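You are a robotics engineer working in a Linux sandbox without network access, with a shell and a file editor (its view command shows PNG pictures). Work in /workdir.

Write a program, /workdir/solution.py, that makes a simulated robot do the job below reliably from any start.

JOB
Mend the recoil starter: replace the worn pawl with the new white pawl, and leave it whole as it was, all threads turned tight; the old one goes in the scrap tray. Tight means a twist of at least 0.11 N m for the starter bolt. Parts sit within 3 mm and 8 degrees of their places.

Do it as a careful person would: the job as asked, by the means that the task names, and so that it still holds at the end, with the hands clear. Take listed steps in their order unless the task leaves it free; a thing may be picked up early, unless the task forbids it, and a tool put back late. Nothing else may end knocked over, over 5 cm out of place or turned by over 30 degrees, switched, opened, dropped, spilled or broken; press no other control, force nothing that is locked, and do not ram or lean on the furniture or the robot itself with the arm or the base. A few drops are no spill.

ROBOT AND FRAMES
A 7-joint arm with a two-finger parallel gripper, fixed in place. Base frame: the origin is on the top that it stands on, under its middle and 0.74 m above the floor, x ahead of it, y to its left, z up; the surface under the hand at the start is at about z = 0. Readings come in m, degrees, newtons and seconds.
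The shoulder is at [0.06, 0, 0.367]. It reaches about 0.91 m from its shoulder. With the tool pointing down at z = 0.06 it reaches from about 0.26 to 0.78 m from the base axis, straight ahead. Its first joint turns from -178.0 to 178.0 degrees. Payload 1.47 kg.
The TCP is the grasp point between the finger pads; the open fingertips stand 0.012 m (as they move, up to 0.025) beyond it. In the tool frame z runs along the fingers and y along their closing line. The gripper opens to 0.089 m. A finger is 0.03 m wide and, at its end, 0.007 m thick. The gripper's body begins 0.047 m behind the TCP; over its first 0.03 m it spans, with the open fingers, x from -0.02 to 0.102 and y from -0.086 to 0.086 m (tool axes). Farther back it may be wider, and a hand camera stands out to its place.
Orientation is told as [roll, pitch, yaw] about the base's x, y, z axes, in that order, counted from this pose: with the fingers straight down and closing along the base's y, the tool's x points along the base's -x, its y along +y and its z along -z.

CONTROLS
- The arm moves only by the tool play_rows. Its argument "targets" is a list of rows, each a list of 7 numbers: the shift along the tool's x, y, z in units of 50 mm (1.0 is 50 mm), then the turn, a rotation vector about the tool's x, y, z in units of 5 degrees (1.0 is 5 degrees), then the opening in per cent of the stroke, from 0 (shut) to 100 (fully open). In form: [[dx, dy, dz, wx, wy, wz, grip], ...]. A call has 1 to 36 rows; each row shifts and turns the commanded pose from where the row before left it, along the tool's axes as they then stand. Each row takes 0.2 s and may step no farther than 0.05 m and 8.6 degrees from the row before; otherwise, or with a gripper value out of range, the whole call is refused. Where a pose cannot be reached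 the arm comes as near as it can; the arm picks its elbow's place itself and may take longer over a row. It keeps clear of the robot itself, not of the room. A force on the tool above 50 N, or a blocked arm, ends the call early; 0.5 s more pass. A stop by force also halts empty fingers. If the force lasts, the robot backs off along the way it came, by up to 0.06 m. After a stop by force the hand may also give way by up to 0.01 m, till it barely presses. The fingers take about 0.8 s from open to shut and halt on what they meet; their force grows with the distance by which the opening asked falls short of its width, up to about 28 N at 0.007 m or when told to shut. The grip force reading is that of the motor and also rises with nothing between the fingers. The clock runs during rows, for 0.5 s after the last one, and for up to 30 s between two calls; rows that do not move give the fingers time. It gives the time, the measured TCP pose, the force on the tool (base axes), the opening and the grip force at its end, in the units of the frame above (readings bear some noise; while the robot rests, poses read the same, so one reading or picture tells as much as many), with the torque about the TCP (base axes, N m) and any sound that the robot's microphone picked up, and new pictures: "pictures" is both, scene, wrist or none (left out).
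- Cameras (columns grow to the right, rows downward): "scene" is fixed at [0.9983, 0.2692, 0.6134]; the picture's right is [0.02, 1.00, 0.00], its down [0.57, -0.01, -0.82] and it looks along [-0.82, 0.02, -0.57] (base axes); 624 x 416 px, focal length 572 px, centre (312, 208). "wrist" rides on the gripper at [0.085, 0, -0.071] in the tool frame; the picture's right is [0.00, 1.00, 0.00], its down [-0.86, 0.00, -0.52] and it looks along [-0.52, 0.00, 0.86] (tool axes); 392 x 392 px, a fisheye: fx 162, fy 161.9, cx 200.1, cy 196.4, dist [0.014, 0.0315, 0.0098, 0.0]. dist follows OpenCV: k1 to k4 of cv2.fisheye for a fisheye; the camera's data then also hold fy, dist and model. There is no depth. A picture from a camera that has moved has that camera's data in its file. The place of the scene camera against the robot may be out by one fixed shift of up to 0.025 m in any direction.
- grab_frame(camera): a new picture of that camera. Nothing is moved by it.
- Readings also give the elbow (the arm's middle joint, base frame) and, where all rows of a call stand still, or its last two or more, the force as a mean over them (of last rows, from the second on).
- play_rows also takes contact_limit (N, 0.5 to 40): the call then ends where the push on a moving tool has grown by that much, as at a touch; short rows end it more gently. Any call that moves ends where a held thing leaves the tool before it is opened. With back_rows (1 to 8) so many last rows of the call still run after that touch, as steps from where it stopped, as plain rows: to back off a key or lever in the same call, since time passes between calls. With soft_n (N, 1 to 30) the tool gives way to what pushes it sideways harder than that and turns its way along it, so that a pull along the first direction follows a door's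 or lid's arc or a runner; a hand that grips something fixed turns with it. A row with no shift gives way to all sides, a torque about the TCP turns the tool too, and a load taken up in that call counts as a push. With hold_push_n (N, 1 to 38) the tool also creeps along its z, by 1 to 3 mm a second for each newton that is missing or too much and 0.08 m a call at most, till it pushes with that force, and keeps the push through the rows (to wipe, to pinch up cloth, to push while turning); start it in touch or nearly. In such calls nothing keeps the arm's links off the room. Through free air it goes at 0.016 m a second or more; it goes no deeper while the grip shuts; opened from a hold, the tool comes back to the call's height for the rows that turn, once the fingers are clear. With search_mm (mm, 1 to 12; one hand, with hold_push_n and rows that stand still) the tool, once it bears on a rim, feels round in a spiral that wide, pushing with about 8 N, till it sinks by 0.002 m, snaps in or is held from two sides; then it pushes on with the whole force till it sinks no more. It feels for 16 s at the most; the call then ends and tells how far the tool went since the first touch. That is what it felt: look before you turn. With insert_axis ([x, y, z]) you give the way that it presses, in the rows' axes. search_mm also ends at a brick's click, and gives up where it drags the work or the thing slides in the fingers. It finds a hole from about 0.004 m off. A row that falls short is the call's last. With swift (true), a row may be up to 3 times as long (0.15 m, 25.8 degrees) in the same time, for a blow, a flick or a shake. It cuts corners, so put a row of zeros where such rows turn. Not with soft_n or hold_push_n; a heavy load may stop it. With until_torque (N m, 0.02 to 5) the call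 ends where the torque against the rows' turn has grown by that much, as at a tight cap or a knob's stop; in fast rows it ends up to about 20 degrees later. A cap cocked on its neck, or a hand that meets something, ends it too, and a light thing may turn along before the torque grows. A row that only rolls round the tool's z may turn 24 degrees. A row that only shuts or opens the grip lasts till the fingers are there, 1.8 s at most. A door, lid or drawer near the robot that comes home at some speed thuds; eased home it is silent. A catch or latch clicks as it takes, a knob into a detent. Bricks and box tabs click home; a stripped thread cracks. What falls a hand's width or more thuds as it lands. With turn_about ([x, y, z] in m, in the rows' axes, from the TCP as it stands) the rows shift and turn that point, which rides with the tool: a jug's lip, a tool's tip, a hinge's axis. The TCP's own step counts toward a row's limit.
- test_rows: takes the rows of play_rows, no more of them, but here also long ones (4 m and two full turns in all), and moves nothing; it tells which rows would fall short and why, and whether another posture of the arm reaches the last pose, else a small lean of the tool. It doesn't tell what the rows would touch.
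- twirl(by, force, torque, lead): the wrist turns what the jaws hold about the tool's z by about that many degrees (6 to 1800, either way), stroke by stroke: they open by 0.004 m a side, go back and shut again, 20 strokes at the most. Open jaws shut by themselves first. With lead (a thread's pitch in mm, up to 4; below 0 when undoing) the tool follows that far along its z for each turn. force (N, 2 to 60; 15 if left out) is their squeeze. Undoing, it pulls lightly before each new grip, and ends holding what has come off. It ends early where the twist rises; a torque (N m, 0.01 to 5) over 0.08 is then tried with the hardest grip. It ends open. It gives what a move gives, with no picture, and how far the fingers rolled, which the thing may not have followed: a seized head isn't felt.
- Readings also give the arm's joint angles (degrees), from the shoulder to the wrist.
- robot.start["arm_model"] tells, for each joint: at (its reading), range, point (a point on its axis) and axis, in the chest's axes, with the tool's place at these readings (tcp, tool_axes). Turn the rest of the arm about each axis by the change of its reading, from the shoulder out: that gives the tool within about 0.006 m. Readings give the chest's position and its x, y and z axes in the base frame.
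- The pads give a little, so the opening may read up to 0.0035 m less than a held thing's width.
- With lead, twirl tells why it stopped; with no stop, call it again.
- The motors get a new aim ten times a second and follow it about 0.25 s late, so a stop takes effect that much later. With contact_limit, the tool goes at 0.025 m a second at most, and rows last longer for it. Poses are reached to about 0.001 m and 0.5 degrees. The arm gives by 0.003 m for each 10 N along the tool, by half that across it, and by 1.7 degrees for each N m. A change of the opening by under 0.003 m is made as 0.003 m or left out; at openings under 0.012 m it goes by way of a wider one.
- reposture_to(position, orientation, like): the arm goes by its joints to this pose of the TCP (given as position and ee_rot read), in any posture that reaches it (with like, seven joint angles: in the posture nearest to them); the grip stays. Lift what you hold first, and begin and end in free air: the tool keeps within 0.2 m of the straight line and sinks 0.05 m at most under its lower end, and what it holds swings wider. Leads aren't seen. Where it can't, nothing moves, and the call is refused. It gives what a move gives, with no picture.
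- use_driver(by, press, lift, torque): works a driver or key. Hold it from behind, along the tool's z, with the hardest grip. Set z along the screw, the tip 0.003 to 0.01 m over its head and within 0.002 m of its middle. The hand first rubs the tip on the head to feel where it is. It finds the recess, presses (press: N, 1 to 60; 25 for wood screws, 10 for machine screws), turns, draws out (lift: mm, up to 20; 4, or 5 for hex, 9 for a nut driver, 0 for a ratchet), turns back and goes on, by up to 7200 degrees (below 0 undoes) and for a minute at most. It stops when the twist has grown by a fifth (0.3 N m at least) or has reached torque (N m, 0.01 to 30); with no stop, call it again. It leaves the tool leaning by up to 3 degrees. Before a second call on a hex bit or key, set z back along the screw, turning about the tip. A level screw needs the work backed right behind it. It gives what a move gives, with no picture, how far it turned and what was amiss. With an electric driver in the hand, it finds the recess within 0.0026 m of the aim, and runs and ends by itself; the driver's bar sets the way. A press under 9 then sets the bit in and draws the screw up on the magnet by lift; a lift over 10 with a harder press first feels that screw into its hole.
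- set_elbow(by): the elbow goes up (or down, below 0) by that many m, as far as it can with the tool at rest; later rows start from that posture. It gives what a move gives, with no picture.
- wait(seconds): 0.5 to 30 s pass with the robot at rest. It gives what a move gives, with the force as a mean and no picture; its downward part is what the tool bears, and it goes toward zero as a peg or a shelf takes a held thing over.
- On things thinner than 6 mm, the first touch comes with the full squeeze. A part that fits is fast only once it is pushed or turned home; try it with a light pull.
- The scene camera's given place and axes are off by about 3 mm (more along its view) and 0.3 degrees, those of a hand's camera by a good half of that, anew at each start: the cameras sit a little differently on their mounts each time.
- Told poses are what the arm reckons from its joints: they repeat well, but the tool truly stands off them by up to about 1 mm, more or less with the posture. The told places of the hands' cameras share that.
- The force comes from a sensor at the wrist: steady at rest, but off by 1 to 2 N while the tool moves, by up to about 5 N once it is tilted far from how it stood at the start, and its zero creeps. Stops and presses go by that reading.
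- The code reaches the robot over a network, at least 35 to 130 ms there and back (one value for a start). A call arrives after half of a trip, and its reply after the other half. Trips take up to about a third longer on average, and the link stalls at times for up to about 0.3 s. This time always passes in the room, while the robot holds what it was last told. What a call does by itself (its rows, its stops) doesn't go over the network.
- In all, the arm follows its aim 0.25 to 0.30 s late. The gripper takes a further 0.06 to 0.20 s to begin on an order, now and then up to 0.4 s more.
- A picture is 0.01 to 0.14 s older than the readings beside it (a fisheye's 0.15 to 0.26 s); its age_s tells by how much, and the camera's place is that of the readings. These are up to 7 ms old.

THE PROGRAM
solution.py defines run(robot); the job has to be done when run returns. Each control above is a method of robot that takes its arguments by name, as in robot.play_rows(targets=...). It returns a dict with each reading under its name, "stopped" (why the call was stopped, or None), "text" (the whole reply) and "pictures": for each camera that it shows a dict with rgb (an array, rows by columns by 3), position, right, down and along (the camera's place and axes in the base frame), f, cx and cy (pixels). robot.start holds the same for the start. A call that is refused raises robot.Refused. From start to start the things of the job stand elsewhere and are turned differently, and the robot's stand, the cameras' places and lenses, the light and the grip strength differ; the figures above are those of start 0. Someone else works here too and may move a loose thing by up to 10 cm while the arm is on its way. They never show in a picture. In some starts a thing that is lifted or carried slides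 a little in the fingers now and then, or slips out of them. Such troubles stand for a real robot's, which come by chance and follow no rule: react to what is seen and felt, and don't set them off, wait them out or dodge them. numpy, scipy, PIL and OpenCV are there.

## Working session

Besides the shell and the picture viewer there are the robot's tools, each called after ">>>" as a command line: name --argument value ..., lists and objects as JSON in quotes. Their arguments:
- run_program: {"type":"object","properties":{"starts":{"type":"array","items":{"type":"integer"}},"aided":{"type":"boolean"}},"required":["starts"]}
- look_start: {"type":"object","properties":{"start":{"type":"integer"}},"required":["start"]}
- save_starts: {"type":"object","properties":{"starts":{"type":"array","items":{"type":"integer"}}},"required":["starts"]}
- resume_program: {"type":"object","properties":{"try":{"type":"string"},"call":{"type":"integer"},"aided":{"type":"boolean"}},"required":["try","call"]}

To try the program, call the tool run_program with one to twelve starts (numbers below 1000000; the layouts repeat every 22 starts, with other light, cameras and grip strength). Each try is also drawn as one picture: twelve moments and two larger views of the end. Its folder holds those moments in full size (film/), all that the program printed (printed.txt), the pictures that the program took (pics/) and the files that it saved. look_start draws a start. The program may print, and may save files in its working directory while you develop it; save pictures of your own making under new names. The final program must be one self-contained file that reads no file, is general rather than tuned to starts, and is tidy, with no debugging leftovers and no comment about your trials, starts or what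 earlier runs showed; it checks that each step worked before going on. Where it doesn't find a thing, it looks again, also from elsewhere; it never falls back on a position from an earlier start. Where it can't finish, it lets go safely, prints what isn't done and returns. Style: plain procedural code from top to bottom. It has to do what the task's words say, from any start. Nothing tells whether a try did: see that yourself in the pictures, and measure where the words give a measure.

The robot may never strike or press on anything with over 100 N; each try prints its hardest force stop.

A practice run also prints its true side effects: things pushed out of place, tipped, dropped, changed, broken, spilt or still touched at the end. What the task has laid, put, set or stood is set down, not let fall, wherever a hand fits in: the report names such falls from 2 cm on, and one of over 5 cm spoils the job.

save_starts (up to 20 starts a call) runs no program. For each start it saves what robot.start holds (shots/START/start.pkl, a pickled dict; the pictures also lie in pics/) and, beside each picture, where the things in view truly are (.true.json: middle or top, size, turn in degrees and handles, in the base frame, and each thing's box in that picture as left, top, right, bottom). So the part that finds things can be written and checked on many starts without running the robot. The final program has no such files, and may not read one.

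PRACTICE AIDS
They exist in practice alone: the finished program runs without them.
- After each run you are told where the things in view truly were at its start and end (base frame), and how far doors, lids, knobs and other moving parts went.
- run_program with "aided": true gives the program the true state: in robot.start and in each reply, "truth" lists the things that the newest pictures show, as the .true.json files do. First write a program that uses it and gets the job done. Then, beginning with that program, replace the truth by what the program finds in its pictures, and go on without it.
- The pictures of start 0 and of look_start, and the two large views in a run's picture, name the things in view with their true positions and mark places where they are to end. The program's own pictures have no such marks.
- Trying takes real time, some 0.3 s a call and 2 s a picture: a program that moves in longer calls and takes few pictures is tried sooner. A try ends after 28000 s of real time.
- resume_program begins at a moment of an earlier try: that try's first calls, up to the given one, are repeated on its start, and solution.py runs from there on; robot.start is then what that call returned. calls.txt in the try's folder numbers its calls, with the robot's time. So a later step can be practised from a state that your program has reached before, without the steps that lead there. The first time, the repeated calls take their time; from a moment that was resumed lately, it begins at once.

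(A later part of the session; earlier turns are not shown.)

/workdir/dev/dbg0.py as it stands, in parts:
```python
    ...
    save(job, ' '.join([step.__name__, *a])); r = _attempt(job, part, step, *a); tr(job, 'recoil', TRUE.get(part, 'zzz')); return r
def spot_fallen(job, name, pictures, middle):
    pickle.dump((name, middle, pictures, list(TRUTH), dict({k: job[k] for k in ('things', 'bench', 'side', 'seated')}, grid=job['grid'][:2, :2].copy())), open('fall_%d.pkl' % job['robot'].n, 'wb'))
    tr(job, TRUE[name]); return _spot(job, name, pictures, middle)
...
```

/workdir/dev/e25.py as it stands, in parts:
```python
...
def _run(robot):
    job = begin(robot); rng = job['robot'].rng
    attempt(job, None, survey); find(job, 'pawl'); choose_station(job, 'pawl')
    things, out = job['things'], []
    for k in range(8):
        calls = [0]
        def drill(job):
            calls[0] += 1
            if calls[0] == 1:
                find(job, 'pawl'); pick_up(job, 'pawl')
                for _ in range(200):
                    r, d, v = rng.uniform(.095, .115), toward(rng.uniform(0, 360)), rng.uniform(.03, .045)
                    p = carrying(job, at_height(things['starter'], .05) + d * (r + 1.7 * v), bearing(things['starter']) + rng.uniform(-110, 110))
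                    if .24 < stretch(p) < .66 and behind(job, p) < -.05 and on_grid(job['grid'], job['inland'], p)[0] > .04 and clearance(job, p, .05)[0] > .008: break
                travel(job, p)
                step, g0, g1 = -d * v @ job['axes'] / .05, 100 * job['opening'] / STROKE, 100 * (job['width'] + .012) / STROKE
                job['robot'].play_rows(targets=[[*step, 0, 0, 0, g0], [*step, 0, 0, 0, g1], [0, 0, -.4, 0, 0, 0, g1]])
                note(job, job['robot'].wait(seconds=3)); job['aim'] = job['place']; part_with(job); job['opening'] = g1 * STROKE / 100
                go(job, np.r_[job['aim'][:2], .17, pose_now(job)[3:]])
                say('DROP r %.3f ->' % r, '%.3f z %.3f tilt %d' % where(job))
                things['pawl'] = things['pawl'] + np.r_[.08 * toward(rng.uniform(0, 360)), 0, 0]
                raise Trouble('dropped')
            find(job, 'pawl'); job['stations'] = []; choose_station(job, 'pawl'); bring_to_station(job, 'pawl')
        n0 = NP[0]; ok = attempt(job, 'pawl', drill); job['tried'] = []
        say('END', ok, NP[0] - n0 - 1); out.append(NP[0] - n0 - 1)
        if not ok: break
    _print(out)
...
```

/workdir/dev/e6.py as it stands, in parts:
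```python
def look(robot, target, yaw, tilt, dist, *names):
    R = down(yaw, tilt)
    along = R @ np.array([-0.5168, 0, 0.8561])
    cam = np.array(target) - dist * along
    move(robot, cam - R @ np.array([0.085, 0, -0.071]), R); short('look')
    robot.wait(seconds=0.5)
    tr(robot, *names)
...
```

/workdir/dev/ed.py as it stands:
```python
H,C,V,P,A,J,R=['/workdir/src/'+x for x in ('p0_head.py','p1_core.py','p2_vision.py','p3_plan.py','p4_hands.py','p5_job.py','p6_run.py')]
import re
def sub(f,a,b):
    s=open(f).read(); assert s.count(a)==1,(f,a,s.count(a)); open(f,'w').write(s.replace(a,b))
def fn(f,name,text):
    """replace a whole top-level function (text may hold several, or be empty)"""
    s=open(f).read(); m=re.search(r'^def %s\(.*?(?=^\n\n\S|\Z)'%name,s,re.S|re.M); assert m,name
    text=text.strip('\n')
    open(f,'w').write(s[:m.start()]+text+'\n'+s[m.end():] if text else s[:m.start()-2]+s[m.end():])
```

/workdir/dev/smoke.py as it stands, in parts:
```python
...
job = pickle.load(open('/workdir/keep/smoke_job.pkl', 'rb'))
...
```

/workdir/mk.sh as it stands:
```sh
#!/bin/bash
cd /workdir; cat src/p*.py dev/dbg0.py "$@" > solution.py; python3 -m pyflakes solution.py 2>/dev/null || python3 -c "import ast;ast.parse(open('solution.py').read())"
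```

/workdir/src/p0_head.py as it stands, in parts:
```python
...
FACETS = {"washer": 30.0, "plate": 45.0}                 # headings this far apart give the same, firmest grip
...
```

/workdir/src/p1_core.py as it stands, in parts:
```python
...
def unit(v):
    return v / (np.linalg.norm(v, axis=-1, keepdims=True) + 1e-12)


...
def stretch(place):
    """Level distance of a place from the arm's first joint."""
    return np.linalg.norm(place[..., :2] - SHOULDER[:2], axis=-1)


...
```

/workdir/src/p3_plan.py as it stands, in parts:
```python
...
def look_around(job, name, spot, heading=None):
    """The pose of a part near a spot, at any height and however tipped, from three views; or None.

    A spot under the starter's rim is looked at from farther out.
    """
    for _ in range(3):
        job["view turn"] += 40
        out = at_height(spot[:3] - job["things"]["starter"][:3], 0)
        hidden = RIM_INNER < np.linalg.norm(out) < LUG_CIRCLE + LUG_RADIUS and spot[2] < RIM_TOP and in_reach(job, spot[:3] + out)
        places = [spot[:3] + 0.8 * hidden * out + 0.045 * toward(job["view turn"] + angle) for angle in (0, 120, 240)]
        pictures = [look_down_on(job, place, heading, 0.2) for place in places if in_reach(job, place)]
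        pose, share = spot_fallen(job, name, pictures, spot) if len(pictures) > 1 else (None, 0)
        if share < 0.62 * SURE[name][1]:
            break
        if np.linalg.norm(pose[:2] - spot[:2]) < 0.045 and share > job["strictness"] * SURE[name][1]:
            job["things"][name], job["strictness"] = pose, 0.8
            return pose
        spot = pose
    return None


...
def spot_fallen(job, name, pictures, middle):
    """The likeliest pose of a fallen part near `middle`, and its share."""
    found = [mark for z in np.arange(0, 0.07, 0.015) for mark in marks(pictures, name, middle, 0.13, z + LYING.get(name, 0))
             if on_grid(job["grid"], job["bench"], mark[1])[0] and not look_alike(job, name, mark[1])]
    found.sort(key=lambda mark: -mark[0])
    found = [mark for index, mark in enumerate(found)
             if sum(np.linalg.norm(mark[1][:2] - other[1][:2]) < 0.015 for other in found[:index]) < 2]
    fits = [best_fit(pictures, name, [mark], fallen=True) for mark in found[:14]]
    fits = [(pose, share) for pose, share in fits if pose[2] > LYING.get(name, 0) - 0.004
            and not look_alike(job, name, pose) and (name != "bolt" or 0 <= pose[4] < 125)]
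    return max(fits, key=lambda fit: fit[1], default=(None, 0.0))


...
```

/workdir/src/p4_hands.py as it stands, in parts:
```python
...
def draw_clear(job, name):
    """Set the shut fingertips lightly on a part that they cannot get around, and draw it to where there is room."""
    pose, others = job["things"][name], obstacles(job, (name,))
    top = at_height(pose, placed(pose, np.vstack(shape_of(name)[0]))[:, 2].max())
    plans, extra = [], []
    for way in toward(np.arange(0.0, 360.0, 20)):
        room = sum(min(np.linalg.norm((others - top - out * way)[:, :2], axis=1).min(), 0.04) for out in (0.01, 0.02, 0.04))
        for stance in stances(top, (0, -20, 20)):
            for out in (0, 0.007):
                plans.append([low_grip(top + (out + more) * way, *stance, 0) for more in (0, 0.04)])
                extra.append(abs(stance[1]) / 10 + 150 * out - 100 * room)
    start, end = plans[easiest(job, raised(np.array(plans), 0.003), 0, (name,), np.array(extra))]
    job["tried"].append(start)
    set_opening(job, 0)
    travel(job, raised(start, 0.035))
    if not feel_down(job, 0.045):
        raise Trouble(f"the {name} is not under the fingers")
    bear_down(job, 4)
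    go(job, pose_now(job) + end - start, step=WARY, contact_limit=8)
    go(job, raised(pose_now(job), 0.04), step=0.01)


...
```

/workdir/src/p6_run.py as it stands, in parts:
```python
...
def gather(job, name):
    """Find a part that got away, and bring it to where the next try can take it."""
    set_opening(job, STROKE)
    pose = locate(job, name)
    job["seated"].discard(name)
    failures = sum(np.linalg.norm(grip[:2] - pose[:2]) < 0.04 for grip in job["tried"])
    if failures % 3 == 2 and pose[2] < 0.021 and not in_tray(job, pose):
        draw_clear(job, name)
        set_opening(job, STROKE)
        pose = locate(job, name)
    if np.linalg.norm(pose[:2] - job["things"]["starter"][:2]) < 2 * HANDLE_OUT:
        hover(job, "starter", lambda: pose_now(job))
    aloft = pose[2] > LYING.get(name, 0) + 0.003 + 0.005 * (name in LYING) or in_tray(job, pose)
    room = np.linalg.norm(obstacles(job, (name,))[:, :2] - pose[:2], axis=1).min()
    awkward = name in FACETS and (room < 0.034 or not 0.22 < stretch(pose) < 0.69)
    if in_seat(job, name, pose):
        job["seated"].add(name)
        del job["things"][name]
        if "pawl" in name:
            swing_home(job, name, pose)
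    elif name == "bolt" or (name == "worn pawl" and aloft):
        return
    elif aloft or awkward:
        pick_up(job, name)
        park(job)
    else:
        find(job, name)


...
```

```bash
cd /workdir && cat src/p2*.py
```

```text
# ---------------------------------------------------------------- pictures

def remounted(picture, mount):
    """The picture with its camera shifted and turned by `mount` (camera axes)."""
    told = np.array([picture["right"], picture["down"], picture["along"]])
    return dict(picture, eye=picture["position"] + mount[:3] @ told,
                frame=Rotation.from_rotvec(mount[3:]).as_matrix() @ told)


def project(picture, points):
    q = (np.asarray(points) - picture["eye"]) @ picture["frame"].T
    if "dist" in picture:
        off = np.hypot(q[..., 0], q[..., 1]) + 1e-12
        angle = np.arctan2(off, q[..., 2])
        scale = angle * np.polyval(np.r_[picture["dist"][::-1], 1], angle ** 2) / off
    else:
        scale = 1 / np.maximum(q[..., 2], 1e-3)
    return np.stack([picture["cx"] + picture["f"] * scale * q[..., 0],
                     picture["cy"] + picture.get("fy", picture["f"]) * scale * q[..., 1]], -1) - 0.5


def sample(picture, image, points):
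    """Values of `image` where the points (rows by columns by 3) appear."""
    uv = np.clip(project(picture, points), -9, 9999).astype(np.float32)
    return cv2.remap(np.asarray(image, np.float32), uv[..., 0], uv[..., 1], cv2.INTER_LINEAR)


def tinted(colours, name):
    return np.min(colours @ np.float32(np.atleast_2d(TINTS[name]).T), -1)


def clear_view(picture, place, axes, width):
    """Mask of a hand picture without the hand itself and the dark corners."""
    mask = np.zeros(picture["rgb"].shape[:2], np.uint8)
    cv2.circle(mask, (round(picture["cx"]), round(picture["cy"])), min(mask.shape) // 2 - 9, 1, -1)
    tip, half = tip_reach(width), width / 2
    blade = [(half - 0.002, tip + 0.002), (half + 0.010, tip + 0.002), (half + 0.018, tip - 0.017),
             (half + 0.018, tip - 0.05), (half - 0.002, tip - 0.05)]
    link = [(half - 0.002, tip - 0.03), (half + 0.022, tip - 0.03), (half + 0.075, -0.05), (half - 0.002, -0.07)]
    parts = [[(x, side * y, z) for y, z in outline for x in (-0.017, 0.017)]
             for outline in (blade, link) for side in (-1, 1)]
    parts += [[(0.022, y + dy, z) for dy in (0, 0.025) for z in (-0.039, -0.15)] for y in np.arange(-0.1, 0.09, 0.025)]
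    for part in parts:
        corners = project(picture, place + np.array(part) @ axes.T)
        cv2.fillConvexPoly(mask, cv2.convexHull(np.round(corners).astype(np.int32)), 0)
    return mask


def hand_picture(job):
    picture = remounted(job["robot"].grab_frame(camera="wrist")["pictures"]["wrist"], job["mount"])
    picture["clear"] = clear_view(picture, job["place"], job["axes"], job["width"])
    return picture


def scene_picture(job):
    picture = remounted(job["robot"].grab_frame(camera="scene")["pictures"]["scene"], np.zeros(6))
    picture["clear"] = np.ones(picture["rgb"].shape[:2], np.uint8)
    return picture


def level_grid(middle, half, cell):
    steps = np.arange(-round(half / cell), round(half / cell) + 1) * cell
    x, y = np.meshgrid(middle[0] + steps, middle[1] + steps)
    return np.stack([x, y, np.full_like(x, middle[2])], -1)


def from_above(picture, grid):
    """The picture laid onto a level grid, and where that is really seen."""
    return sample(picture, picture["rgb"], grid), sample(picture, picture["clear"], grid) > 0.99


def mosaic(pictures, grid):
    """Log colours on a level grid, as the median over the pictures, and where any of them sees."""
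    views = [from_above(picture, grid) for picture in pictures]
    count = sum(seen.astype(int) for _, seen in views)
    ranked = np.sort([np.where(seen[..., None], rgb, 255) for rgb, seen in views], 0)
    middle = np.take_along_axis(ranked, (count // 2)[None, ..., None], 0)[0]
    return np.log(middle + 8), count > 0


# ---------------------------------------------------------------- shapes

def disc(radius, *heights, at=(0, 0)):
    rim = radius * toward(np.arange(0.0, 360.0, 5 if radius > 0.02 else 15))
    return np.vstack([rim + at_height(at, z) for z in heights])


def slab(outline, *heights):
    return np.array([(x, y, z) for x, y in outline for z in heights])


def box(half_x, half_y, *heights):
    return slab([(half_x, half_y), (-half_x, half_y), (-half_x, -half_y), (half_x, -half_y)], *heights)


def shape_of(name):
    """The convex pieces and the holes that make up what is seen of a thing."""
    if name == "starter":
        lugs = [LUG_CIRCLE * toward(angle) for angle in LUG_ANGLES]
        ears = [np.vstack([disc(LUG_RADIUS, RIM_TOP, at=k * lug) for k in (0.8, 1)]) for lug in lugs]
        holes = [disc(RIM_INNER, RIM_TOP)] + [disc(LUG_HOLE, RIM_TOP, at=lug) for lug in lugs]
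        return [disc(RIM_OUTER, RIM_TOP)] + ears, holes
    if "pawl" in name:
        faces = (-PAWL_THICK / 2, PAWL_THICK / 2)
        body = [disc(PAWL_WIDTH / 2, *faces, at=PEG_END), slab(PAWL_CORNERS, *faces)]
        peg = [disc(PEG_RADIUS, 0, PEG_END[2] + 0.002, at=PEG_END), disc(0.002, PEG_END[2], at=PEG_END)]
        return [np.vstack(body), np.vstack(peg)], []
    return {"tray": ([np.vstack([disc(0.01, 0.004, 0.03, at=corner) for corner in box(0.06, 0.04, 0)])], []),
            "block": ([box(0.026, 0.032, 0, BLOCK_TOP)], [disc(0.004, BLOCK_TOP, at=BLOCK_HOLE)]),
            "washer": ([disc(WASHER_WIDTH / 2, 0, WASHER_THICK)], []),
            "plate": ([disc(PLATE_RADIUS, 0.001, 0.003)], []),
            "bolt": ([disc(0.0077, 0, BOLT_HEAD), disc(BOLT_FLANGE / 2, 0, 0.002),
                      disc(BOLT_THICK / 2, 0, -BOLT_SHANK)], [])}[name]


def thing_axes(pose):
    return turn("ZY", [pose[3], -pose[4]])


def placed(pose, points):
    return pose[:3] + np.asarray(points) @ thing_axes(pose).T


def upright(pose):
    return abs(wrap(pose[4])) < 40


def silhouette(picture, name, pose):
    """Points on a thing's outline, in its own frame, and the pixel normals that lead off it.

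    The block's sides may look like its top or like the bench, so only its far edges count.
    A lying bolt mirrors the ground in its sides, so only the top of its head and of its shank count.
    """
    (pieces, holes), rims = shape_of(name), []
    if name == "bolt" and not upright(pose):
        pieces = [box(0, 0.005, 0.001, BOLT_HEAD) + [0.007, 0, 0], box(0, 0.0023, 0.004, -BOLT_SHANK) + [0.003, 0, 0]]
    for corners in pieces + holes:
        uv = np.float32(project(picture, placed(pose, corners)))
        order = cv2.convexHull(uv, returnPoints=False)[:, 0]
        order = np.r_[order, order[0]]
        rims.append((corners[order], uv[order]))
    points, normals = [], []
    for index, (corners, uv) in enumerate(rims):
        sides = np.diff(uv, axis=0)
        way = np.r_[0, np.cumsum(np.linalg.norm(sides, axis=1))]
        at = np.arange(0.01, way[-1], max(1.2, way[-1] / 100))
        spots = np.stack([np.interp(at, way, column) for column in np.c_[corners, uv].T], -1)
        keep = (spots[:, 2] > BLOCK_TOP - 0.001) | (name != "block")
        for other in range(len(pieces)):
            if other != index < len(pieces):
                keep &= [cv2.pointPolygonTest(rims[other][1], tuple(spot[3:]), True) < -1 for spot in spots]
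        outward = unit(sides[np.searchsorted(way, at) - 1])[:, ::-1] * [1, -1]
        points.append(spots[keep, :3])
        normals.append(outward[keep] * (1 if index < len(pieces) else -1))
    return np.vstack(points), np.vstack(normals)


def find_edges(picture, image, uv, normals, reach):
    """Where `image` falls most steeply along each normal: the pixels, and the fall (nan if hidden)."""
    steps = np.arange(-reach - 1, reach + 1.01, 0.25)
    line = (uv[:, None] + steps[:, None] * normals[:, None]).transpose(2, 0, 1)[::-1]
    values = ndimage.map_coordinates(image, line, order=1)
    fall = -4 * ndimage.gaussian_filter1d(values, 3, axis=1, order=1, mode="nearest")
    best = np.argmax((fall * (1 - 0.5 * (steps / reach) ** 2))[:, 4:-4], 1) + 4
    rows = np.arange(len(best))
    for _ in range(2):
        best += np.sign(fall[rows, best + 1] - fall[rows, best - 1]).astype(int) * (
            fall[rows, best] < np.maximum(fall[rows, best + 1], fall[rows, best - 1]))
    a, b, c = (fall[rows, best + k] for k in (-1, 0, 1))
    pixels = uv + (steps[best] + 0.125 * np.clip((a - c) / (a - 2 * b + c - 1e-9), -1, 1))[:, None] * normals
    seen = ndimage.map_coordinates(picture["clear"], line, order=0)[:, [0, -1]].all(1)
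    return pixels, np.where(seen, b * (b >= np.maximum(a, c)), np.nan)


def contrast(pictures, name, pose):
    """How much brighter it is just inside a thing's outline than just outside."""
    steps = [0.0]
    for picture in pictures:
        points, normals = silhouette(picture, name, pose)
        sides = (project(picture, placed(pose, points)) + np.multiply.outer([-2.5, 2.5], normals)).T[::-1]
        values = ndimage.map_coordinates(tinted(np.log(picture["rgb"] + 8.0), name), sides, order=1)
        steps += list(values[ndimage.map_coordinates(picture["clear"], sides, order=0).all(1)] @ [1, -1])
    return np.median(steps)


def fit_shape(pictures, name, pose, free=(0, 1, 3), reaches=(5, 3, 2, 2)):
    """Fit the free parts of a thing's pose to the edges seen.  Gives the pose and the share that fits.

    Six more numbers after the pose stand for the hand camera's mounting.
    """
    def view(picture):
        return remounted(picture, pose[5:]) if len(pose) > 5 else picture

    def misfit(values):
        pose[free] = values
        parts = [np.sum((project(view(picture), placed(pose, points)) - pixels) * normals, 1)
                 for picture, points, normals, pixels in edges]
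        return np.concatenate(parts + [80 * pose[5:]])

    first, pose, free = pose, np.array(pose, float), list(free)
    images = [tinted(picture["rgb"], name) for picture in pictures]
    for reach in reaches:
        edges, in_view = [], 0
        for picture, image in zip(map(view, pictures), images):
            points, normals = silhouette(picture, name, pose)
            pixels, fall = find_edges(picture, image, project(picture, placed(pose, points)), normals, reach)
            found = fall > max(1.5, 0.2 * np.percentile(np.nan_to_num(fall), 80))
            edges.append((picture, points[found], normals[found], pixels[found]))
            in_view += np.where(np.isfinite(fall), 1, 0 if name in ("starter", "tray") else 0.5).sum()
        count = sum(len(edge[1]) for edge in edges)
        if count < 4 * len(free):
            return pose, 0.0
        result = least_squares(misfit, pose[free], loss="cauchy", f_scale=0.2 * reach, x_scale="jac", max_nfev=20)
        pose[free] = result.x
        if np.linalg.norm(pose[:3] - first[:3]) > 0.04:
            return pose, 0.0
    glare = np.clip(np.median(result.fun[:count]), -0.7, 0.7)
    share = np.sum(np.exp(-((result.fun[:count] - glare) / 0.8) ** 2)) / in_view
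    return pose, share * np.clip(contrast(map(view, pictures), name, pose) / (1.5 * SURE[name][0]), 0, 1)


# ---------------------------------------------------------------- finding things

def marks(pictures, name, middle, half, z=0.0):
    """Places around `middle` where a patch of the thing's colour and size shows: (score, pose), best first."""
    pieces, holes = shape_of(name)
    size = abs(pieces[0][:, :2]).max()
    cell = 0.004 if size > 0.05 else 0.002
    grid = level_grid(at_height(middle, z + pieces[0][:, 2].max() * (name != "bolt")), half + size, cell)
    colours, seen = mosaic(pictures, grid)
    if not seen.any():
        return []
    image = tinted(colours, name)
    image, seen = np.float32(np.maximum(image, np.percentile(image[seen], 25)) * seen), np.float32(seen)
    local = level_grid(np.zeros(3), 1.3 * size + 5 * cell, cell)
    best, best_heading = np.full(image.shape, -9.0), np.zeros(image.shape)
    for heading in range(0, 1 if name in ("starter", "washer", "plate", "bolt") else 180, 15):
        body, hollow = np.zeros((2,) + local.shape[:2], np.uint8)
        for mask, parts in ((body, pieces[:1]), (hollow, holes[:1])):
            for part in parts:
                corners = (part @ turn("z", heading).T)[:, :2] / cell + len(local) // 2
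                cv2.fillConvexPoly(mask, cv2.convexHull(np.round(corners).astype(np.int32)), 1)
        inner = ndimage.binary_erosion(body > hollow)
        outer = ndimage.binary_dilation(body, iterations=4) & ~ndimage.binary_dilation(body)
        own = local @ turn("z", heading)
        quarters = [(sx * own[..., 0] >= 0) & (sy * own[..., 1] >= 0) for sx in (-1, 1) for sy in (-1, 1)]
        kernels = [np.float32(zone & quarter) for zone in (inner, outer) for quarter in quarters]
        means = np.array([cv2.filter2D(image, -1, kernel) / np.maximum(cv2.filter2D(seen, -1, kernel), 0.5)
                          for kernel in kernels])
        steps = np.sort(np.where(means[4:] * means[:4] == 0, 0, means[:4] - means[4:]), 0)
        score = steps[:2].mean(0) * (cv2.filter2D(seen, -1, np.float32(outer) / outer.sum()) > 0.7)
        best_heading[score > best] = heading
        best = np.maximum(best, score)
    peaks = np.argwhere((best == ndimage.maximum_filter(best, round(2 * size / cell))) & (best > 0.1))
    found = [(best[i, j], np.r_[grid[i, j, :2], z, best_heading[i, j], 0]) for i, j in peaks]
    return sorted(found, key=lambda mark: -mark[0])


def starter_turn(pictures, middle):
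    """Direction of the pull handle: the lugs leave three choices, and the dark one is it."""
    ring = at_height(middle, RIM_TOP) + np.multiply.outer([0.089, 0.093, 0.097], toward(np.arange(0.0, 360.0)))
    red = sum(((rgb[..., 0] > 2.2 * rgb[..., 1] + 5) & seen).mean(0)
              for rgb, seen in (from_above(picture, ring) for picture in pictures))
    lugs = ndimage.uniform_filter1d(red, 9, mode="wrap") - ndimage.uniform_filter1d(red, 25, mode="wrap")
    choices = np.argmax(lugs.reshape(3, 120).sum(0)) + np.array(LUG_ANGLES)
    probes = np.array([(x, y, 0.015) for x in (HANDLE_OUT, HANDLE_OUT + 0.026) for y in np.linspace(-0.03, 0.03, 13)])
    probes = np.array([at_height(middle, 0) + probes @ turn("z", choice).T for choice in choices])
    darkness = 0
    for picture in pictures:
        rgb, seen = from_above(picture, probes)
        darkness += np.sum(np.clip(np.log((rgb[:, 13:, 0] + 5) / (rgb[:, :13, 0] + 5)), -0.5, 0.5)
                           * seen[:, 13:] * seen[:, :13], 1)
    return float(choices[np.argmax(darkness)])


def bare_bench(pictures, grid, starter):
    """Which cells of the grid are bare wood: coloured like that by the starter, its grain alike in all pictures."""
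    grains, count = [], 0
    for picture in pictures:
        rgb, seen = from_above(picture, grid)
        light = cv2.GaussianBlur(np.log(rgb.sum(-1) + 20), (0, 0), 0.6)
        seen = ndimage.binary_erosion(seen, iterations=3)
        grains.append(seen * np.clip(light - cv2.medianBlur(light, 5), -0.02, 0.02))
        count = count + seen
    power = np.sum(np.square(grains), 0)
    alike = (ndimage.gaussian_filter(np.sum(grains, 0) ** 2 - power, 3)
             / (ndimage.gaussian_filter(power * (count - 1), 3) + 1e-9))
    colours = cv2.GaussianBlur(mosaic(pictures, grid)[0], (0, 0), 1.0)
    near = abs(np.linalg.norm(grid[..., :2] - starter[:2], axis=-1) - 0.14) < 0.04
    plain = (alike > 0.45 * np.percentile(alike[near], 70)) & (count > 1)
    plain &= np.hypot(*np.gradient(colours, axis=(0, 1))).max(-1) < 0.085
    near &= plain
    tone = colours @ np.array([[1, -1, 0], [0, 1, -1], [0.07, 0.07, 0.07]]).T
    plain &= np.linalg.norm(tone - np.median(tone[near], 0), axis=-1) < 0.2
    labels = ndimage.label(ndimage.binary_opening(plain, iterations=3))[0]
    return (np.bincount(labels[near], minlength=labels.max() + 1) > 0.1 * near.sum())[labels] & (labels > 0)


def rays(picture, pixels):
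    flat = (pixels + 0.5 - [picture["cx"], picture["cy"]]) / [picture["f"], picture["fy"]]
    angles = np.linspace(0, 1.4, 200)
    angle = np.interp(np.hypot(*flat.T), angles * np.polyval(np.r_[picture["dist"][::-1], 1], angles ** 2), angles)
    return np.c_[unit(flat) * np.sin(angle)[:, None], np.cos(angle)] @ picture["frame"]


def high_points(pictures):
    """Points above the bench, from corners followed through three neighbouring hand pictures."""
    greys = [cv2.cvtColor(picture["rgb"], cv2.COLOR_RGB2GRAY) for picture in pictures]
    greys = [cv2.addWeighted(grey, 1.5, cv2.GaussianBlur(grey, (0, 0), 12), -1.5, 128) for grey in greys]
    clear = cv2.erode(pictures[0]["clear"], np.ones((9, 9)))
    found = []
    for first, picture in enumerate(pictures):
        corners = cv2.goodFeaturesToTrack(greys[first], 900, 0.005, 4, mask=clear)[:, 0]
        sight = rays(picture, corners)
        for distance in (0.16, 0.22, 0.3, 0.5):
            lines, good = [], True
            for other, grey in zip(pictures, greys):
                guess = np.float32(project(other, picture["eye"] + distance * sight))
                pixels, ok, error = cv2.calcOpticalFlowPyrLK(greys[first], grey, corners, guess, winSize=(11, 11),
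                                                             maxLevel=1, flags=cv2.OPTFLOW_USE_INITIAL_FLOW)
                good &= (ok[:, 0] > 0) & (error[:, 0] < 14) & (ndimage.map_coordinates(clear, pixels.T[::-1], order=0) > 0)
                lines.append(rays(other, pixels))
            across = np.eye(3) - np.einsum("vni,vnj->vnij", lines, lines)
            eyes = np.array([other["eye"] for other in pictures])
            points = np.linalg.solve(across.sum(0) + 1e-9 * np.eye(3),
                                     np.einsum("vnij,vj->ni", across, eyes)[..., None])[..., 0]
            miss = np.linalg.norm(unit(points - eyes[:, None]) - lines, axis=-1).max(0)
            found.append(points[good & (miss < 0.003) & (points[:, 2] > 0.025)
                                & (np.linalg.norm(points - eyes[0], axis=1) < 0.7)])
    points = np.vstack(found)
    points = points[np.unique(np.round(points / 0.012), axis=0, return_index=True)[1]]
    return points[np.sum(np.linalg.norm(points[:, None] - points, axis=-1) < 0.035, 1) > 4]


def on_plane(points, lean):
    """The plane leaning back by `lean` that holds the most points: the way it leans, and which points."""
    backs = toward(np.arange(0.0, 360.0))
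    if len(points) == 0:
        return backs[0], np.zeros(0, bool)
    depths = (backs * np.cos(np.radians(lean)) - UP * np.sin(np.radians(lean))) @ points.T
    on = abs(depths[:, None] - depths[:, ::3, None]) < 0.007
    best = np.unravel_index(np.argmax(on.sum(-1)), on.shape[:2])
    return backs[best[0]], on[best]


def leaflet_face(points, starter):
    """Those of the high points that lie on the leaflet, not on the wall behind it, and the way it leans."""
    points = points[np.linalg.norm(points[:, :2] - starter[:2], axis=1) > RIM_OUTER]
    back, wall = on_plane(points, 0)
    if wall.sum() > 15 and points[wall, 2].std() > 0.025:
        points = points[abs((points - points[wall].mean(0)) @ back) > 0.015]
    back, face = on_plane(points, LEAFLET_LEAN)
    return points[face], back


def leaning_board(face, back, grid, bare):
    """The leaflet, filled in from the points on its face: its points, and the upright plane through its foot."""
    across, slope = np.cross(UP, back), UP + np.tan(np.radians(LEAFLET_LEAN)) * back
    foot = face.mean(0) - face[:, 2].mean() * slope
    steps = np.arange(-0.45, 0.451, 0.01)
    covered = ndimage.label(on_grid(grid, bare, foot + 0.015 * back + steps[:, None] * across) == 0)[0]
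    steps = steps[covered == covered[len(steps) // 2]]
    board = [foot + step * across + z * slope for step in steps for z in np.arange(0, 0.28, 0.025)]
    return np.array(board), np.r_[back, -back @ foot]


def on_grid(grid, values, places):
    cells = (np.atleast_2d(places)[..., :2] - grid[0, 0, :2]) / (grid[0, 1, 0] - grid[0, 0, 0])
    return ndimage.map_coordinates(np.float32(values), [cells[..., 1], cells[..., 0]], order=0)


def guesses(pictures, name, pose, fallen):
    """The poses that a mark may stand for.  A fallen part may lie in more ways."""
    if name == "starter":
        return [np.r_[pose[:3], starter_turn(pictures, pose), 0]]
    if name == "bolt":
        lying = [pose + np.r_[0.006 * toward(heading) - 0.005 * fallen * UP, heading, 85] for heading in range(0, 360, 30)]
        return lying + [pose] * fallen
    if "pawl" in name:
        turns = [(flip, roll) for flip in (0, 180) for roll in (0, 90, 180, 270)]
    elif name in FACETS:
        turns = [(0, 0)] + [(heading, 20) for heading in range(0, 360, 60)] * fallen
    else:
        turns = [(flip, 0) for flip in range(0, ALIKE[name], 90)]
    return [pose + [0, 0, 0, heading, roll] for heading, roll in turns]


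def best_fit(pictures, name, found, fallen=False):
    """The pose that fits best among those that the marks stand for, and its share."""
    def free(guess):
        tips_freely = name in FACETS or (name == "bolt" and not upright(guess))
        return range(4 + tips_freely) if fallen else FREE[name]

    fits = [fit_shape(pictures, name, guess, free(guess)) for _, pose in found for guess in guesses(pictures, name, pose, fallen)]
    return max(fits, key=lambda fit: fit[1], default=(None, 0.0))
```

```bash
cd /workdir && cat src/p1*.py; ls runs | tail -12; ls dev
```

```text
class Trouble(Exception):
    """A step did not work out."""


# ---------------------------------------------------------------- geometry

def wrap(angle, period=360.0):
    return (angle + period / 2) % period - period / 2


def turn(axis, angle):
    return Rotation.from_euler(axis, angle, degrees=True).as_matrix()


def toward(heading):
    a = np.radians(heading)
    return np.stack([np.cos(a), np.sin(a), 0 * a], -1)


def unit(v):
    return v / (np.linalg.norm(v, axis=-1, keepdims=True) + 1e-12)


def at_height(place, z):
    return np.array([place[0], place[1], z])


def bearing(place):
    """Direction of a place as seen from the arm's first joint."""
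    place = np.asarray(place)
    return np.degrees(np.arctan2(place[..., 1] - SHOULDER[1], place[..., 0] - SHOULDER[0]))


def stretch(place):
    """Level distance of a place from the arm's first joint."""
    return np.linalg.norm(place[..., :2] - SHOULDER[:2], axis=-1)


def hand_axes(heading, lean):
    angles = np.stack(np.broadcast_arrays(heading, -np.asarray(lean), 180.0), -1)
    return turn("ZYX", angles)


def tip_reach(width):
    """How far the fingertips stand beyond the TCP at an opening."""
    return float(np.interp(width, [0, 0.008, 0.018, 0.031, 0.045, 0.067, 0.089],
                           [0.0245, 0.025, 0.0253, 0.0249, 0.0237, 0.0197, 0.0122]))


def pose_for(place, point, heading, lean=0.0):
    """The pose that brings `point` (tool frame) to `place`."""
    return np.r_[np.asarray(place) - hand_axes(heading, lean) @ point, heading, lean]


def raised(pose, dz):
    return pose + [0, 0, dz, 0, 0]


# ---------------------------------------------------------------- reach

def behind(job, places):
    """How far places lie behind the foot of the leaflet.  A wall may stand right behind its top."""
    return places[..., :3] @ job["leaflet"][:3] + job["leaflet"][3]


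def postures(job, poses):
    """Best arm posture for each pose: joint angles, cost (inf if out of reach), wrist, elbow."""
    def angle(a, b, about):
        return np.degrees(np.arctan2(np.sum(np.cross(a, b) * about, -1), np.sum(a * b, -1)))

    poses = np.atleast_2d(poses)
    axes = hand_axes(poses[:, 3], poses[:, 4])
    q7 = np.tile(np.arange(-165.0, 166.0, 7.5), 2)
    branch = np.repeat([1.0, -1.0], len(q7) // 2)[:, None]
    z = axes[:, None, :, 2]
    x6 = np.einsum("nij,kj->nki", axes, toward(-q7))
    wrist = poses[:, None, :3] - WRIST_BACK * z - WRIST_SIDE * x6
    a6 = np.cross(x6, z)
    span = np.linalg.norm(wrist - SHOULDER, axis=-1, keepdims=True)
    out = (wrist - SHOULDER) / span
    upper, fore = np.hypot(*UPPER_ARM), np.hypot(*FOREARM)
    with np.errstate(invalid="ignore", divide="ignore"):
        along = (span ** 2 + upper ** 2 - fore ** 2) / (2 * span)
        aside = np.sqrt(upper ** 2 - along ** 2)
        slope3 = np.arctan2(aside, along) + np.arctan2(UPPER_ARM[1], UPPER_ARM[0])
        slope5 = np.arctan2(-aside, span - along) - np.arctan2(FOREARM[1], FOREARM[0])
        share = np.sum(a6 * out, -1, keepdims=True)
        rest = unit(a6 - share * out)
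        c = -share / np.tan(slope5) / np.sqrt(1 - share ** 2)
        side = c * rest + branch * np.sqrt(1 - c ** 2) * np.cross(out, rest)
        a3 = np.cos(slope3) * out + np.sin(slope3) * side
        a5 = np.cos(slope5) * out + np.sin(slope5) * side
        a4 = np.cross(side, out)
        a2 = unit(np.cross(UP, a3))
        a2 *= np.sign(np.sum(a2 * a4, -1, keepdims=True))
        q = np.stack([np.degrees(np.arctan2(-a2[..., 0], a2[..., 1])), angle(UP, a3, a2), angle(a2, a4, a3),
                      np.degrees(slope3 - slope5)[..., 0], angle(a4, a6, a5), angle(a5, z, a6),
                      np.broadcast_to(q7, span.shape[:2])], -1)
        elbow = SHOULDER + along * out + aside * side
        low, high = job["limits"].T
        margin = np.minimum(q - low, high - q)
        margin[..., 3] = np.minimum(margin[..., 3] + 6, q[..., 3] - 30)
        margin[..., 5] = np.minimum(margin[..., 5], q[..., 5] + 5)
        cost = (np.sum((np.maximum(25 - margin, 0) / 20) ** 2, -1) + 3 * a4[..., 2] ** 2
                + 0.3 * (q[..., 6] / 150) ** 2 + 0.5 * (q[..., 4] / 90) ** 2
                + (np.maximum(FOLDED - span.min(1), 0) / 0.008) ** 2)
        good = (margin.min(-1) > 6) & (side[..., 2] > 0.4) & (abs(a4[..., 2]) < 0.6) & (q[..., 1] > -42)
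    good &= (abs(wrap(poses[:, 3] - bearing(poses))) < 156)[:, None]
    cost = np.where(good, cost, np.inf)
    best = np.arange(len(poses)), np.argmin(cost, 1)
    return q[best], cost[best], wrist[best], elbow[best]


# ---------------------------------------------------------------- moving

def note(job, reply):
    job["reply"] = reply
    job["place"] = np.array(reply["position"], float)
    job["axes"] = turn("xyz", reply["ee_rot"]) @ np.diag([-1.0, 1.0, -1.0])
    job["force"] = reply["contact_force"] - job["no force"]
    job["width"] = reply["width"]
    return reply


def pose_now(job):
    """The pose that the arm was last told to hold."""
    axes = job["aim_axes"]
    heading = np.degrees(np.arctan2(axes[0, 1], -axes[1, 1]))
    return np.r_[job["aim"], heading, np.degrees(np.arctan2(axes[2, 0], -axes[2, 2]))]


def holding(job):
    """Whether the fingers still stand as wide as the thing that they took."""
    return bool(job["held"]) and job["width"] > max(job["held width"] - 0.004, job["opening"] + 0.002)


def play(job, poses, **options):
    """One row for each pose.  Returns why the arm stopped early, or None."""
    level_hand(job)
    for first in range(0, len(poses), 36):
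        part = np.array(poses[first:first + 36])
        places = np.vstack([job["aim"], part[:, :3]])
        axes = np.concatenate([job["aim_axes"][None], hand_axes(part[:, 3], part[:, 4])])
        back = axes[:-1].transpose(0, 2, 1)
        shifts = np.einsum("nij,nj->ni", back, np.diff(places, axis=0))
        turns = Rotation.from_matrix(back @ axes[1:]).as_rotvec(degrees=True)
        rows = np.c_[shifts / 0.05, turns / 5, np.full(len(part), 100 * job["opening"] / STROKE)]
        stopped = note(job, job["robot"].play_rows(targets=np.round(rows, 6).tolist(), **options))["stopped"]
        track_aim(job, places, axes, stopped)
        if job["held"] and not holding(job):
            raise Trouble(f"the {job['held'][0]} slipped from the fingers")
        if stopped:
            return stopped
        if np.linalg.norm(job["aim"] - places[-1]) > 0.01 or abs(job["axes"] - axes[-1]).max() > 0.06:
            raise Trouble("a place is out of reach")
    return None


def level_hand(job):
    """Take out the sideways tilt that an arm at the end of its reach may be left with."""
    axes = hand_axes(*pose_now(job)[3:])
    tilt = Rotation.from_matrix(job["aim_axes"].T @ axes).as_rotvec(degrees=True)
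    if np.linalg.norm(tilt) > 2:
        count = int(np.linalg.norm(tilt) / 8) + 1
        row = [0, 0, 0, *(tilt / count / 5).tolist(), 100 * job["opening"] / STROKE]
        note(job, job["robot"].play_rows(targets=[row] * count))
        job["aim_axes"] = axes


def track_aim(job, places, axes, stopped):
    """Follow the commanded pose: readings scatter around it, so they only nudge the estimate."""
    seen = job["place"] - job["axes"] @ (GIVE * (job["force"] @ job["axes"]))
    aim, aim_axes = places[-1], axes[-1]
    if stopped:
        share = np.linspace(0, 1, 100)[:, None, None]
        way = (places[:-1] + share * np.diff(places, axis=0)).reshape(-1, 3)
        aim = way[np.argmin(np.linalg.norm(way - seen, axis=1))]
    moved = np.ptp(places, axis=0).max() > 0.001
    job["aim"] = aim + (seen - aim) * np.where(abs(seen - aim) > 0.0018, 1.0, 0.15 * moved)
    off = Rotation.from_matrix(aim_axes.T @ job["axes"]).as_rotvec(degrees=True)
    turned = abs(axes - axes[0]).max() > 0.05
    off *= np.where(abs(off) > 1.2, 1.0, 0.15 * turned)
    job["aim_axes"] = aim_axes @ Rotation.from_rotvec(off, degrees=True).as_matrix()


def leg(job, start, end, step, swing):
    """Poses from start to end; long legs curve around the robot, but not out to the wall, and the wrist stays in range."""
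    end = np.array(end, float)
    a, b = bearing(start), bearing(end)
    end[3] = start[3] + wrap(end[3] - start[3])
    if abs(end[3] - start[3] - (b - a)) > 20:
        end[3] = start[3] + (b - a) + wrap(end[3] - b) - wrap(start[3] - a)
    near, far = stretch(start), stretch(end)
    length = np.linalg.norm([far - near, np.radians(b - a) * max(near, far), end[2] - start[2]])
    count = int(np.ceil(max(length / step, np.hypot(*(end - start)[3:]) / swing, 1)))
    share = np.arange(1, count + 1) / count
    poses = start + share[:, None] * (end - start)
    if length > 0.06:
        poses[:, :2] = SHOULDER[:2] + (near + share * (far - near))[:, None] * toward(a + share * (b - a))[:, :2]
        bulge = behind(job, poses) - max(behind(job, start), behind(job, end), BACK_LIMIT)
        poses[:, :3] -= np.maximum(bulge, 0)[:, None] * job["leaflet"][:3]
    return list(poses)


def go(job, *stations, step=0.03, swing=8.0, rest=0, **options):
    poses = [pose_now(job)]
    for station in stations:
        poses += leg(job, poses[-1], station, step, swing)
    return play(job, poses[1:] + poses[-1:] * rest, **options)


def feel_down(job, depth):
    """Sink by up to `depth`.  True if something was met."""
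    stopped = go(job, raised(pose_now(job), -depth), step=FEEL, contact_limit=3)
    if stopped and "blocked" in stopped:
        raise Trouble("the arm cannot come down here")
    return bool(stopped)


def set_opening(job, width):
    job["opening"] = min(width, STROKE)
    note(job, job["robot"].play_rows(targets=[[0, 0, 0, 0, 0, 0, 100 * job["opening"] / STROKE]]))


def spin(job, angle, sink=0.0, pace=20.0, push=0.0, **options):
    """Roll the upright hand clockwise, sinking a little and pushing lightly.  Returns why it stopped early, or None."""
    count, grip = int(np.ceil(abs(angle) / pace)), 100 * job["opening"] / STROKE
    rows = [[0, 0, sink / count / 0.05, 0, 0, angle / count / 5, grip]] * count
    if push:
        down, up = ([[0, 0, sign * push * GIVE[2] / 3 / 0.05, 0, 0, 0, grip]] * 3 for sign in (1, -1))
        rows = down + rows + up
    stopped = note(job, job["robot"].play_rows(targets=rows, **options))["stopped"]
    job["aim"] = job["place"] if stopped else job["aim"] - sink * UP
    if stopped:
        turned = Rotation.from_matrix(job["aim_axes"].T @ job["axes"]).as_rotvec(degrees=True)[2]
        angle = angle / 2 + wrap(turned - angle / 2)
    job["aim_axes"] = job["aim_axes"] @ turn("z", angle)
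    return stopped


def bear_down(job, push):
    """Shift the aim slowly till the hand pushes down with about that force."""
    for _ in range(3):
        missing = push - job["force"][2]
        if abs(missing) > 2.5:
            go(job, raised(pose_now(job), -GIVE[2] * missing), step=0.0004 if missing > 0 else 0.001, rest=3)


def reposture(job, pose, angles):
    """Go to a pose by the joints, in the posture nearest to those angles, if the arm can."""
    axes = hand_axes(*pose[3:])
    orientation = Rotation.from_matrix(axes @ np.diag([-1.0, 1.0, -1.0])).as_euler("xyz", degrees=True)
    try:
        note(job, job["robot"].reposture_to(position=pose[:3].tolist(), orientation=orientation.tolist(), like=angles.tolist()))
    except job["robot"].Refused:
        return
    track_aim(job, pose[None, :3], axes[None], None)


def square_up(job):
    """The arm lets its elbow sink and, when folded, its shoulder twist toward the wrist.  Undo both, the tool at rest."""
    _, cost, _, elbow = postures(job, pose_now(job))
    missing = elbow[0, 2] - job["reply"]["elbow"][2]
    if np.isfinite(cost[0]) and missing > 0.025:
        note(job, job["robot"].set_elbow(by=float(missing)))
    angles, most = np.array(job["reply"]["joint angles"]), 80
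    while angles[3] > 155 and 25 < abs(angles[2]) <= most:
        reposture(job, pose_now(job), angles + np.sign(angles[2]) * np.array([25, 0, -25, 0, 0, 0, 0]))
        angles, most = np.array(job["reply"]["joint angles"]), abs(angles[2]) - 5


def begin(robot):
    job = {"robot": robot, "opening": STROKE, "mount": np.zeros(6), "things": {}, "held": None,
           "no force": np.zeros(3), "tried": [], "side": 0, "bolt stands": False, "flats": 0.0, "turned": {},
           "stations": [], "last seen": {}, "view turn": 0, "strictness": 0.8, "leaflet": np.zeros(4),
           "seated": {"bolt", "washer", "plate", "worn pawl", "good pawl"},
           "limits": np.array(robot.start["arm_model"]["range"]),
           "fixed": np.vstack([edge_points(STAND, 0.02)] + [disc(0.03, z, at=STAND_POST)[::4] for z in (0.2, 0.3, 0.4)])}
    note(job, robot.start)
    job["aim"], job["aim_axes"] = job["place"], job["axes"]
    return job
085_start183
085_start184
086_start181
087_start181
088_start181
089_start181
090_start2641
090_start2645
090_start2647
090_start2651
090_start2654
090_start2656
cases.py
dbg0.py
drops.py
e0.py
e1.py
e10.py
e108.py
e11.py
e12.py
e128.py
e13.py
e14.py
e15.py
e16.py
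e17.py
e18.py
e19.py
e2.py
e20.py
e21.py
e22.py
e23.py
e24.py
e25.py
e3.py
e4.py
e5.py
e6.py
e7.py
e8.py
e9.py
ed.py
edge.py
elb.py
ends.py
env.py
fit1.py
fit2.py
fitlib.py
kin.py
lib0.py
mos.py
nip.py
pecks.py
pk2.py
qs.py
qs2.py
slim.py
smoke.py
st.py
st2.py
stn.py
stn2.py
strip.py
t1.py
t10.py
t11.py
t12.py
t13.py
t14.py
t15.py
t16.py
t17.py
t18.py
t19.py
t2.py
t20.py
t21.py
t22.py
t23.py
t24.py
t25.py
t26.py
t3.py
t30.py
t31.py
t32.py
t33.py
t4.py
t5.py
t6.py
t7.py
t8.py
t9.py
v1.py
v2.py
verify.py
viz.py
```

```bash
cd /workdir && python3 - <<'E'
exec(open('/workdir/dev/ed.py').read())
sub(P,'''    for _ in range(3):
        job["view turn"] += 40
''','''    hints = []
    for _ in range(3):
        job["view turn"] += 40
''')
sub(P,'spot_fallen(job, name, pictures, spot) if','spot_fallen(job, name, pictures, spot, hints) if')
sub(P,'''        spot = pose
    return None
''','''        spot, hints = pose, [(share, pose * [1, 1, 1, 1, 0])]
    return None
''')
sub(P,'''def spot_fallen(job, name, pictures, middle):
    """The likeliest pose of a fallen part near `middle`, and its share."""''','''def spot_fallen(job, name, pictures, middle, hints):
    """The likeliest pose of a fallen part near `middle`, and its share.  `hints` are marks from an earlier look."""''')
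sub(P,'for mark in found[:14]]','for mark in found[:14] + hints]')
sub(A,'''and draw it to where there is room."""''','''and draw it to where there is room.

    A way that has been tried is liked less.
    """''')
sub(A,'''150 * out - 100 * room)
''','''150 * out - 100 * room + 3 * sum(way @ old > 0.8 for old in job["drawn"]))
''')
sub(A,'''    job["tried"].append(start)
''','''    job["tried"].append(start)
    job["drawn"].append(unit(end[:3] - start[:3]))
''')
sub(C,'"tried": [], ','"tried": [], "drawn": [], ')
sub(R,'awkward = name in FACETS and (room < 0.034 or not 0.22 < stretch(pose) < 0.69)','awkward = room < 0.008 or (name in FACETS and (room < 0.034 or not 0.22 < stretch(pose) < 0.69))')
E
grep -n "spot_fallen" dev/dbg0.py dev/smoke.py; sed -i "s/job\['tried'\] = \[\]$/job['tried'] = []; job['drawn'] = []/" dev/e25.py; grep -n drawn dev/e25.py; ./mk.sh dev/e25.py; ./ck
```

```text
dev/dbg0.py:63:_begin, _attempt, _spot, _print, _run = begin, attempt, spot_fallen, print, run
dev/dbg0.py:70:def spot_fallen(job, name, pictures, middle):
dev/dbg0.py:80:trace('find', 'recognise', 'first_look', 'choose_station', 'take', 'set_down', 'let_go', 'shut_on', 'fit_in', 'see_seated', 'hover', 'come_down', 'park', 'bear_down', 'touch_bolt', 'gather', 'locate', 'spot_fallen', 'free_hand', 'swing_home', 'nip_up')
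33:        n0 = NP[0]; ok = attempt(job, 'pawl', drill); job['tried'] = []; job['drawn'] = []
unused []
[ 0.666   0.1332  0.     -4.8117  0.    ] [0.6136 0.0322 0.099  3.3286 0.    ] 155
[(array([ 0.682, -0.01 ,  0.   ]), np.float64(74.0789253414494))] 0.21814393997192383
[  0.673   -0.0073   0.0251 344.1257   0.    ]
[  0.682   -0.01     0.026  344.0789   0.    ]
0.026523351669311523
[ 0.4823  0.15    0.0247 19.8537  0.    ]
smoke ok
```

```bash
cd /workdir && sed -n 60,90p dev/dbg0.py
```

```text
        return g
    for n in names:
        if n in globals(): globals()[n] = wrapit(n, globals()[n])
_begin, _attempt, _spot, _print, _run = begin, attempt, spot_fallen, print, run
def begin(robot):
    JOB[:] = [_begin(Spy(robot))]; return JOB[0]
def save(job, tag):
    pickle.dump({k: v for k, v in job.items() if k not in ('robot', 'reply')}, open('job_%d.pkl' % job['robot'].n, 'wb')); say('STEP', tag, 'call', job['robot'].n)
def attempt(job, part, step, *a):
    save(job, ' '.join([step.__name__, *a])); r = _attempt(job, part, step, *a); tr(job, 'recoil', TRUE.get(part, 'zzz')); return r
def spot_fallen(job, name, pictures, middle):
    pickle.dump((name, middle, pictures, list(TRUTH), dict({k: job[k] for k in ('things', 'bench', 'side', 'seated')}, grid=job['grid'][:2, :2].copy())), open('fall_%d.pkl' % job['robot'].n, 'wb'))
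    tr(job, TRUE[name]); return _spot(job, name, pictures, middle)
def print(*a, **k):
    if k: return _print(*a, **k)
    say('PRINT', *a); _print(str(a[0]).replace('Trying again: the ', '')[:70])
def run(robot):
    try: _run(robot)
    except Exception as e: say(traceback.format_exc()); _print('CRASH', repr(e)[:100])
trace('play', 'set_opening', 'spin', state=True)
trace('find', 'recognise', 'first_look', 'choose_station', 'take', 'set_down', 'let_go', 'shut_on', 'fit_in', 'see_seated', 'hover', 'come_down', 'park', 'bear_down', 'touch_bolt', 'gather', 'locate', 'spot_fallen', 'free_hand', 'swing_home', 'nip_up')
def resume(robot, path, call):
    job = begin(robot); now = dict(job)
    job.update(pickle.load(open('/workdir/' + path, 'rb')))
    job['robot'].n = call; job['reply'] = now['reply']
    return job
```

```bash
cd /workdir && sed -i 's/def spot_fallen(job, name, pictures, middle):/def spot_fallen(job, name, pictures, middle, hints):/; s/return _spot(job, name, pictures, middle)/return _spot(job, name, pictures, middle, hints)/' dev/dbg0.py && ./mk.sh dev/e25.py; ./ck | tail -1
```

```text
smoke ok
```

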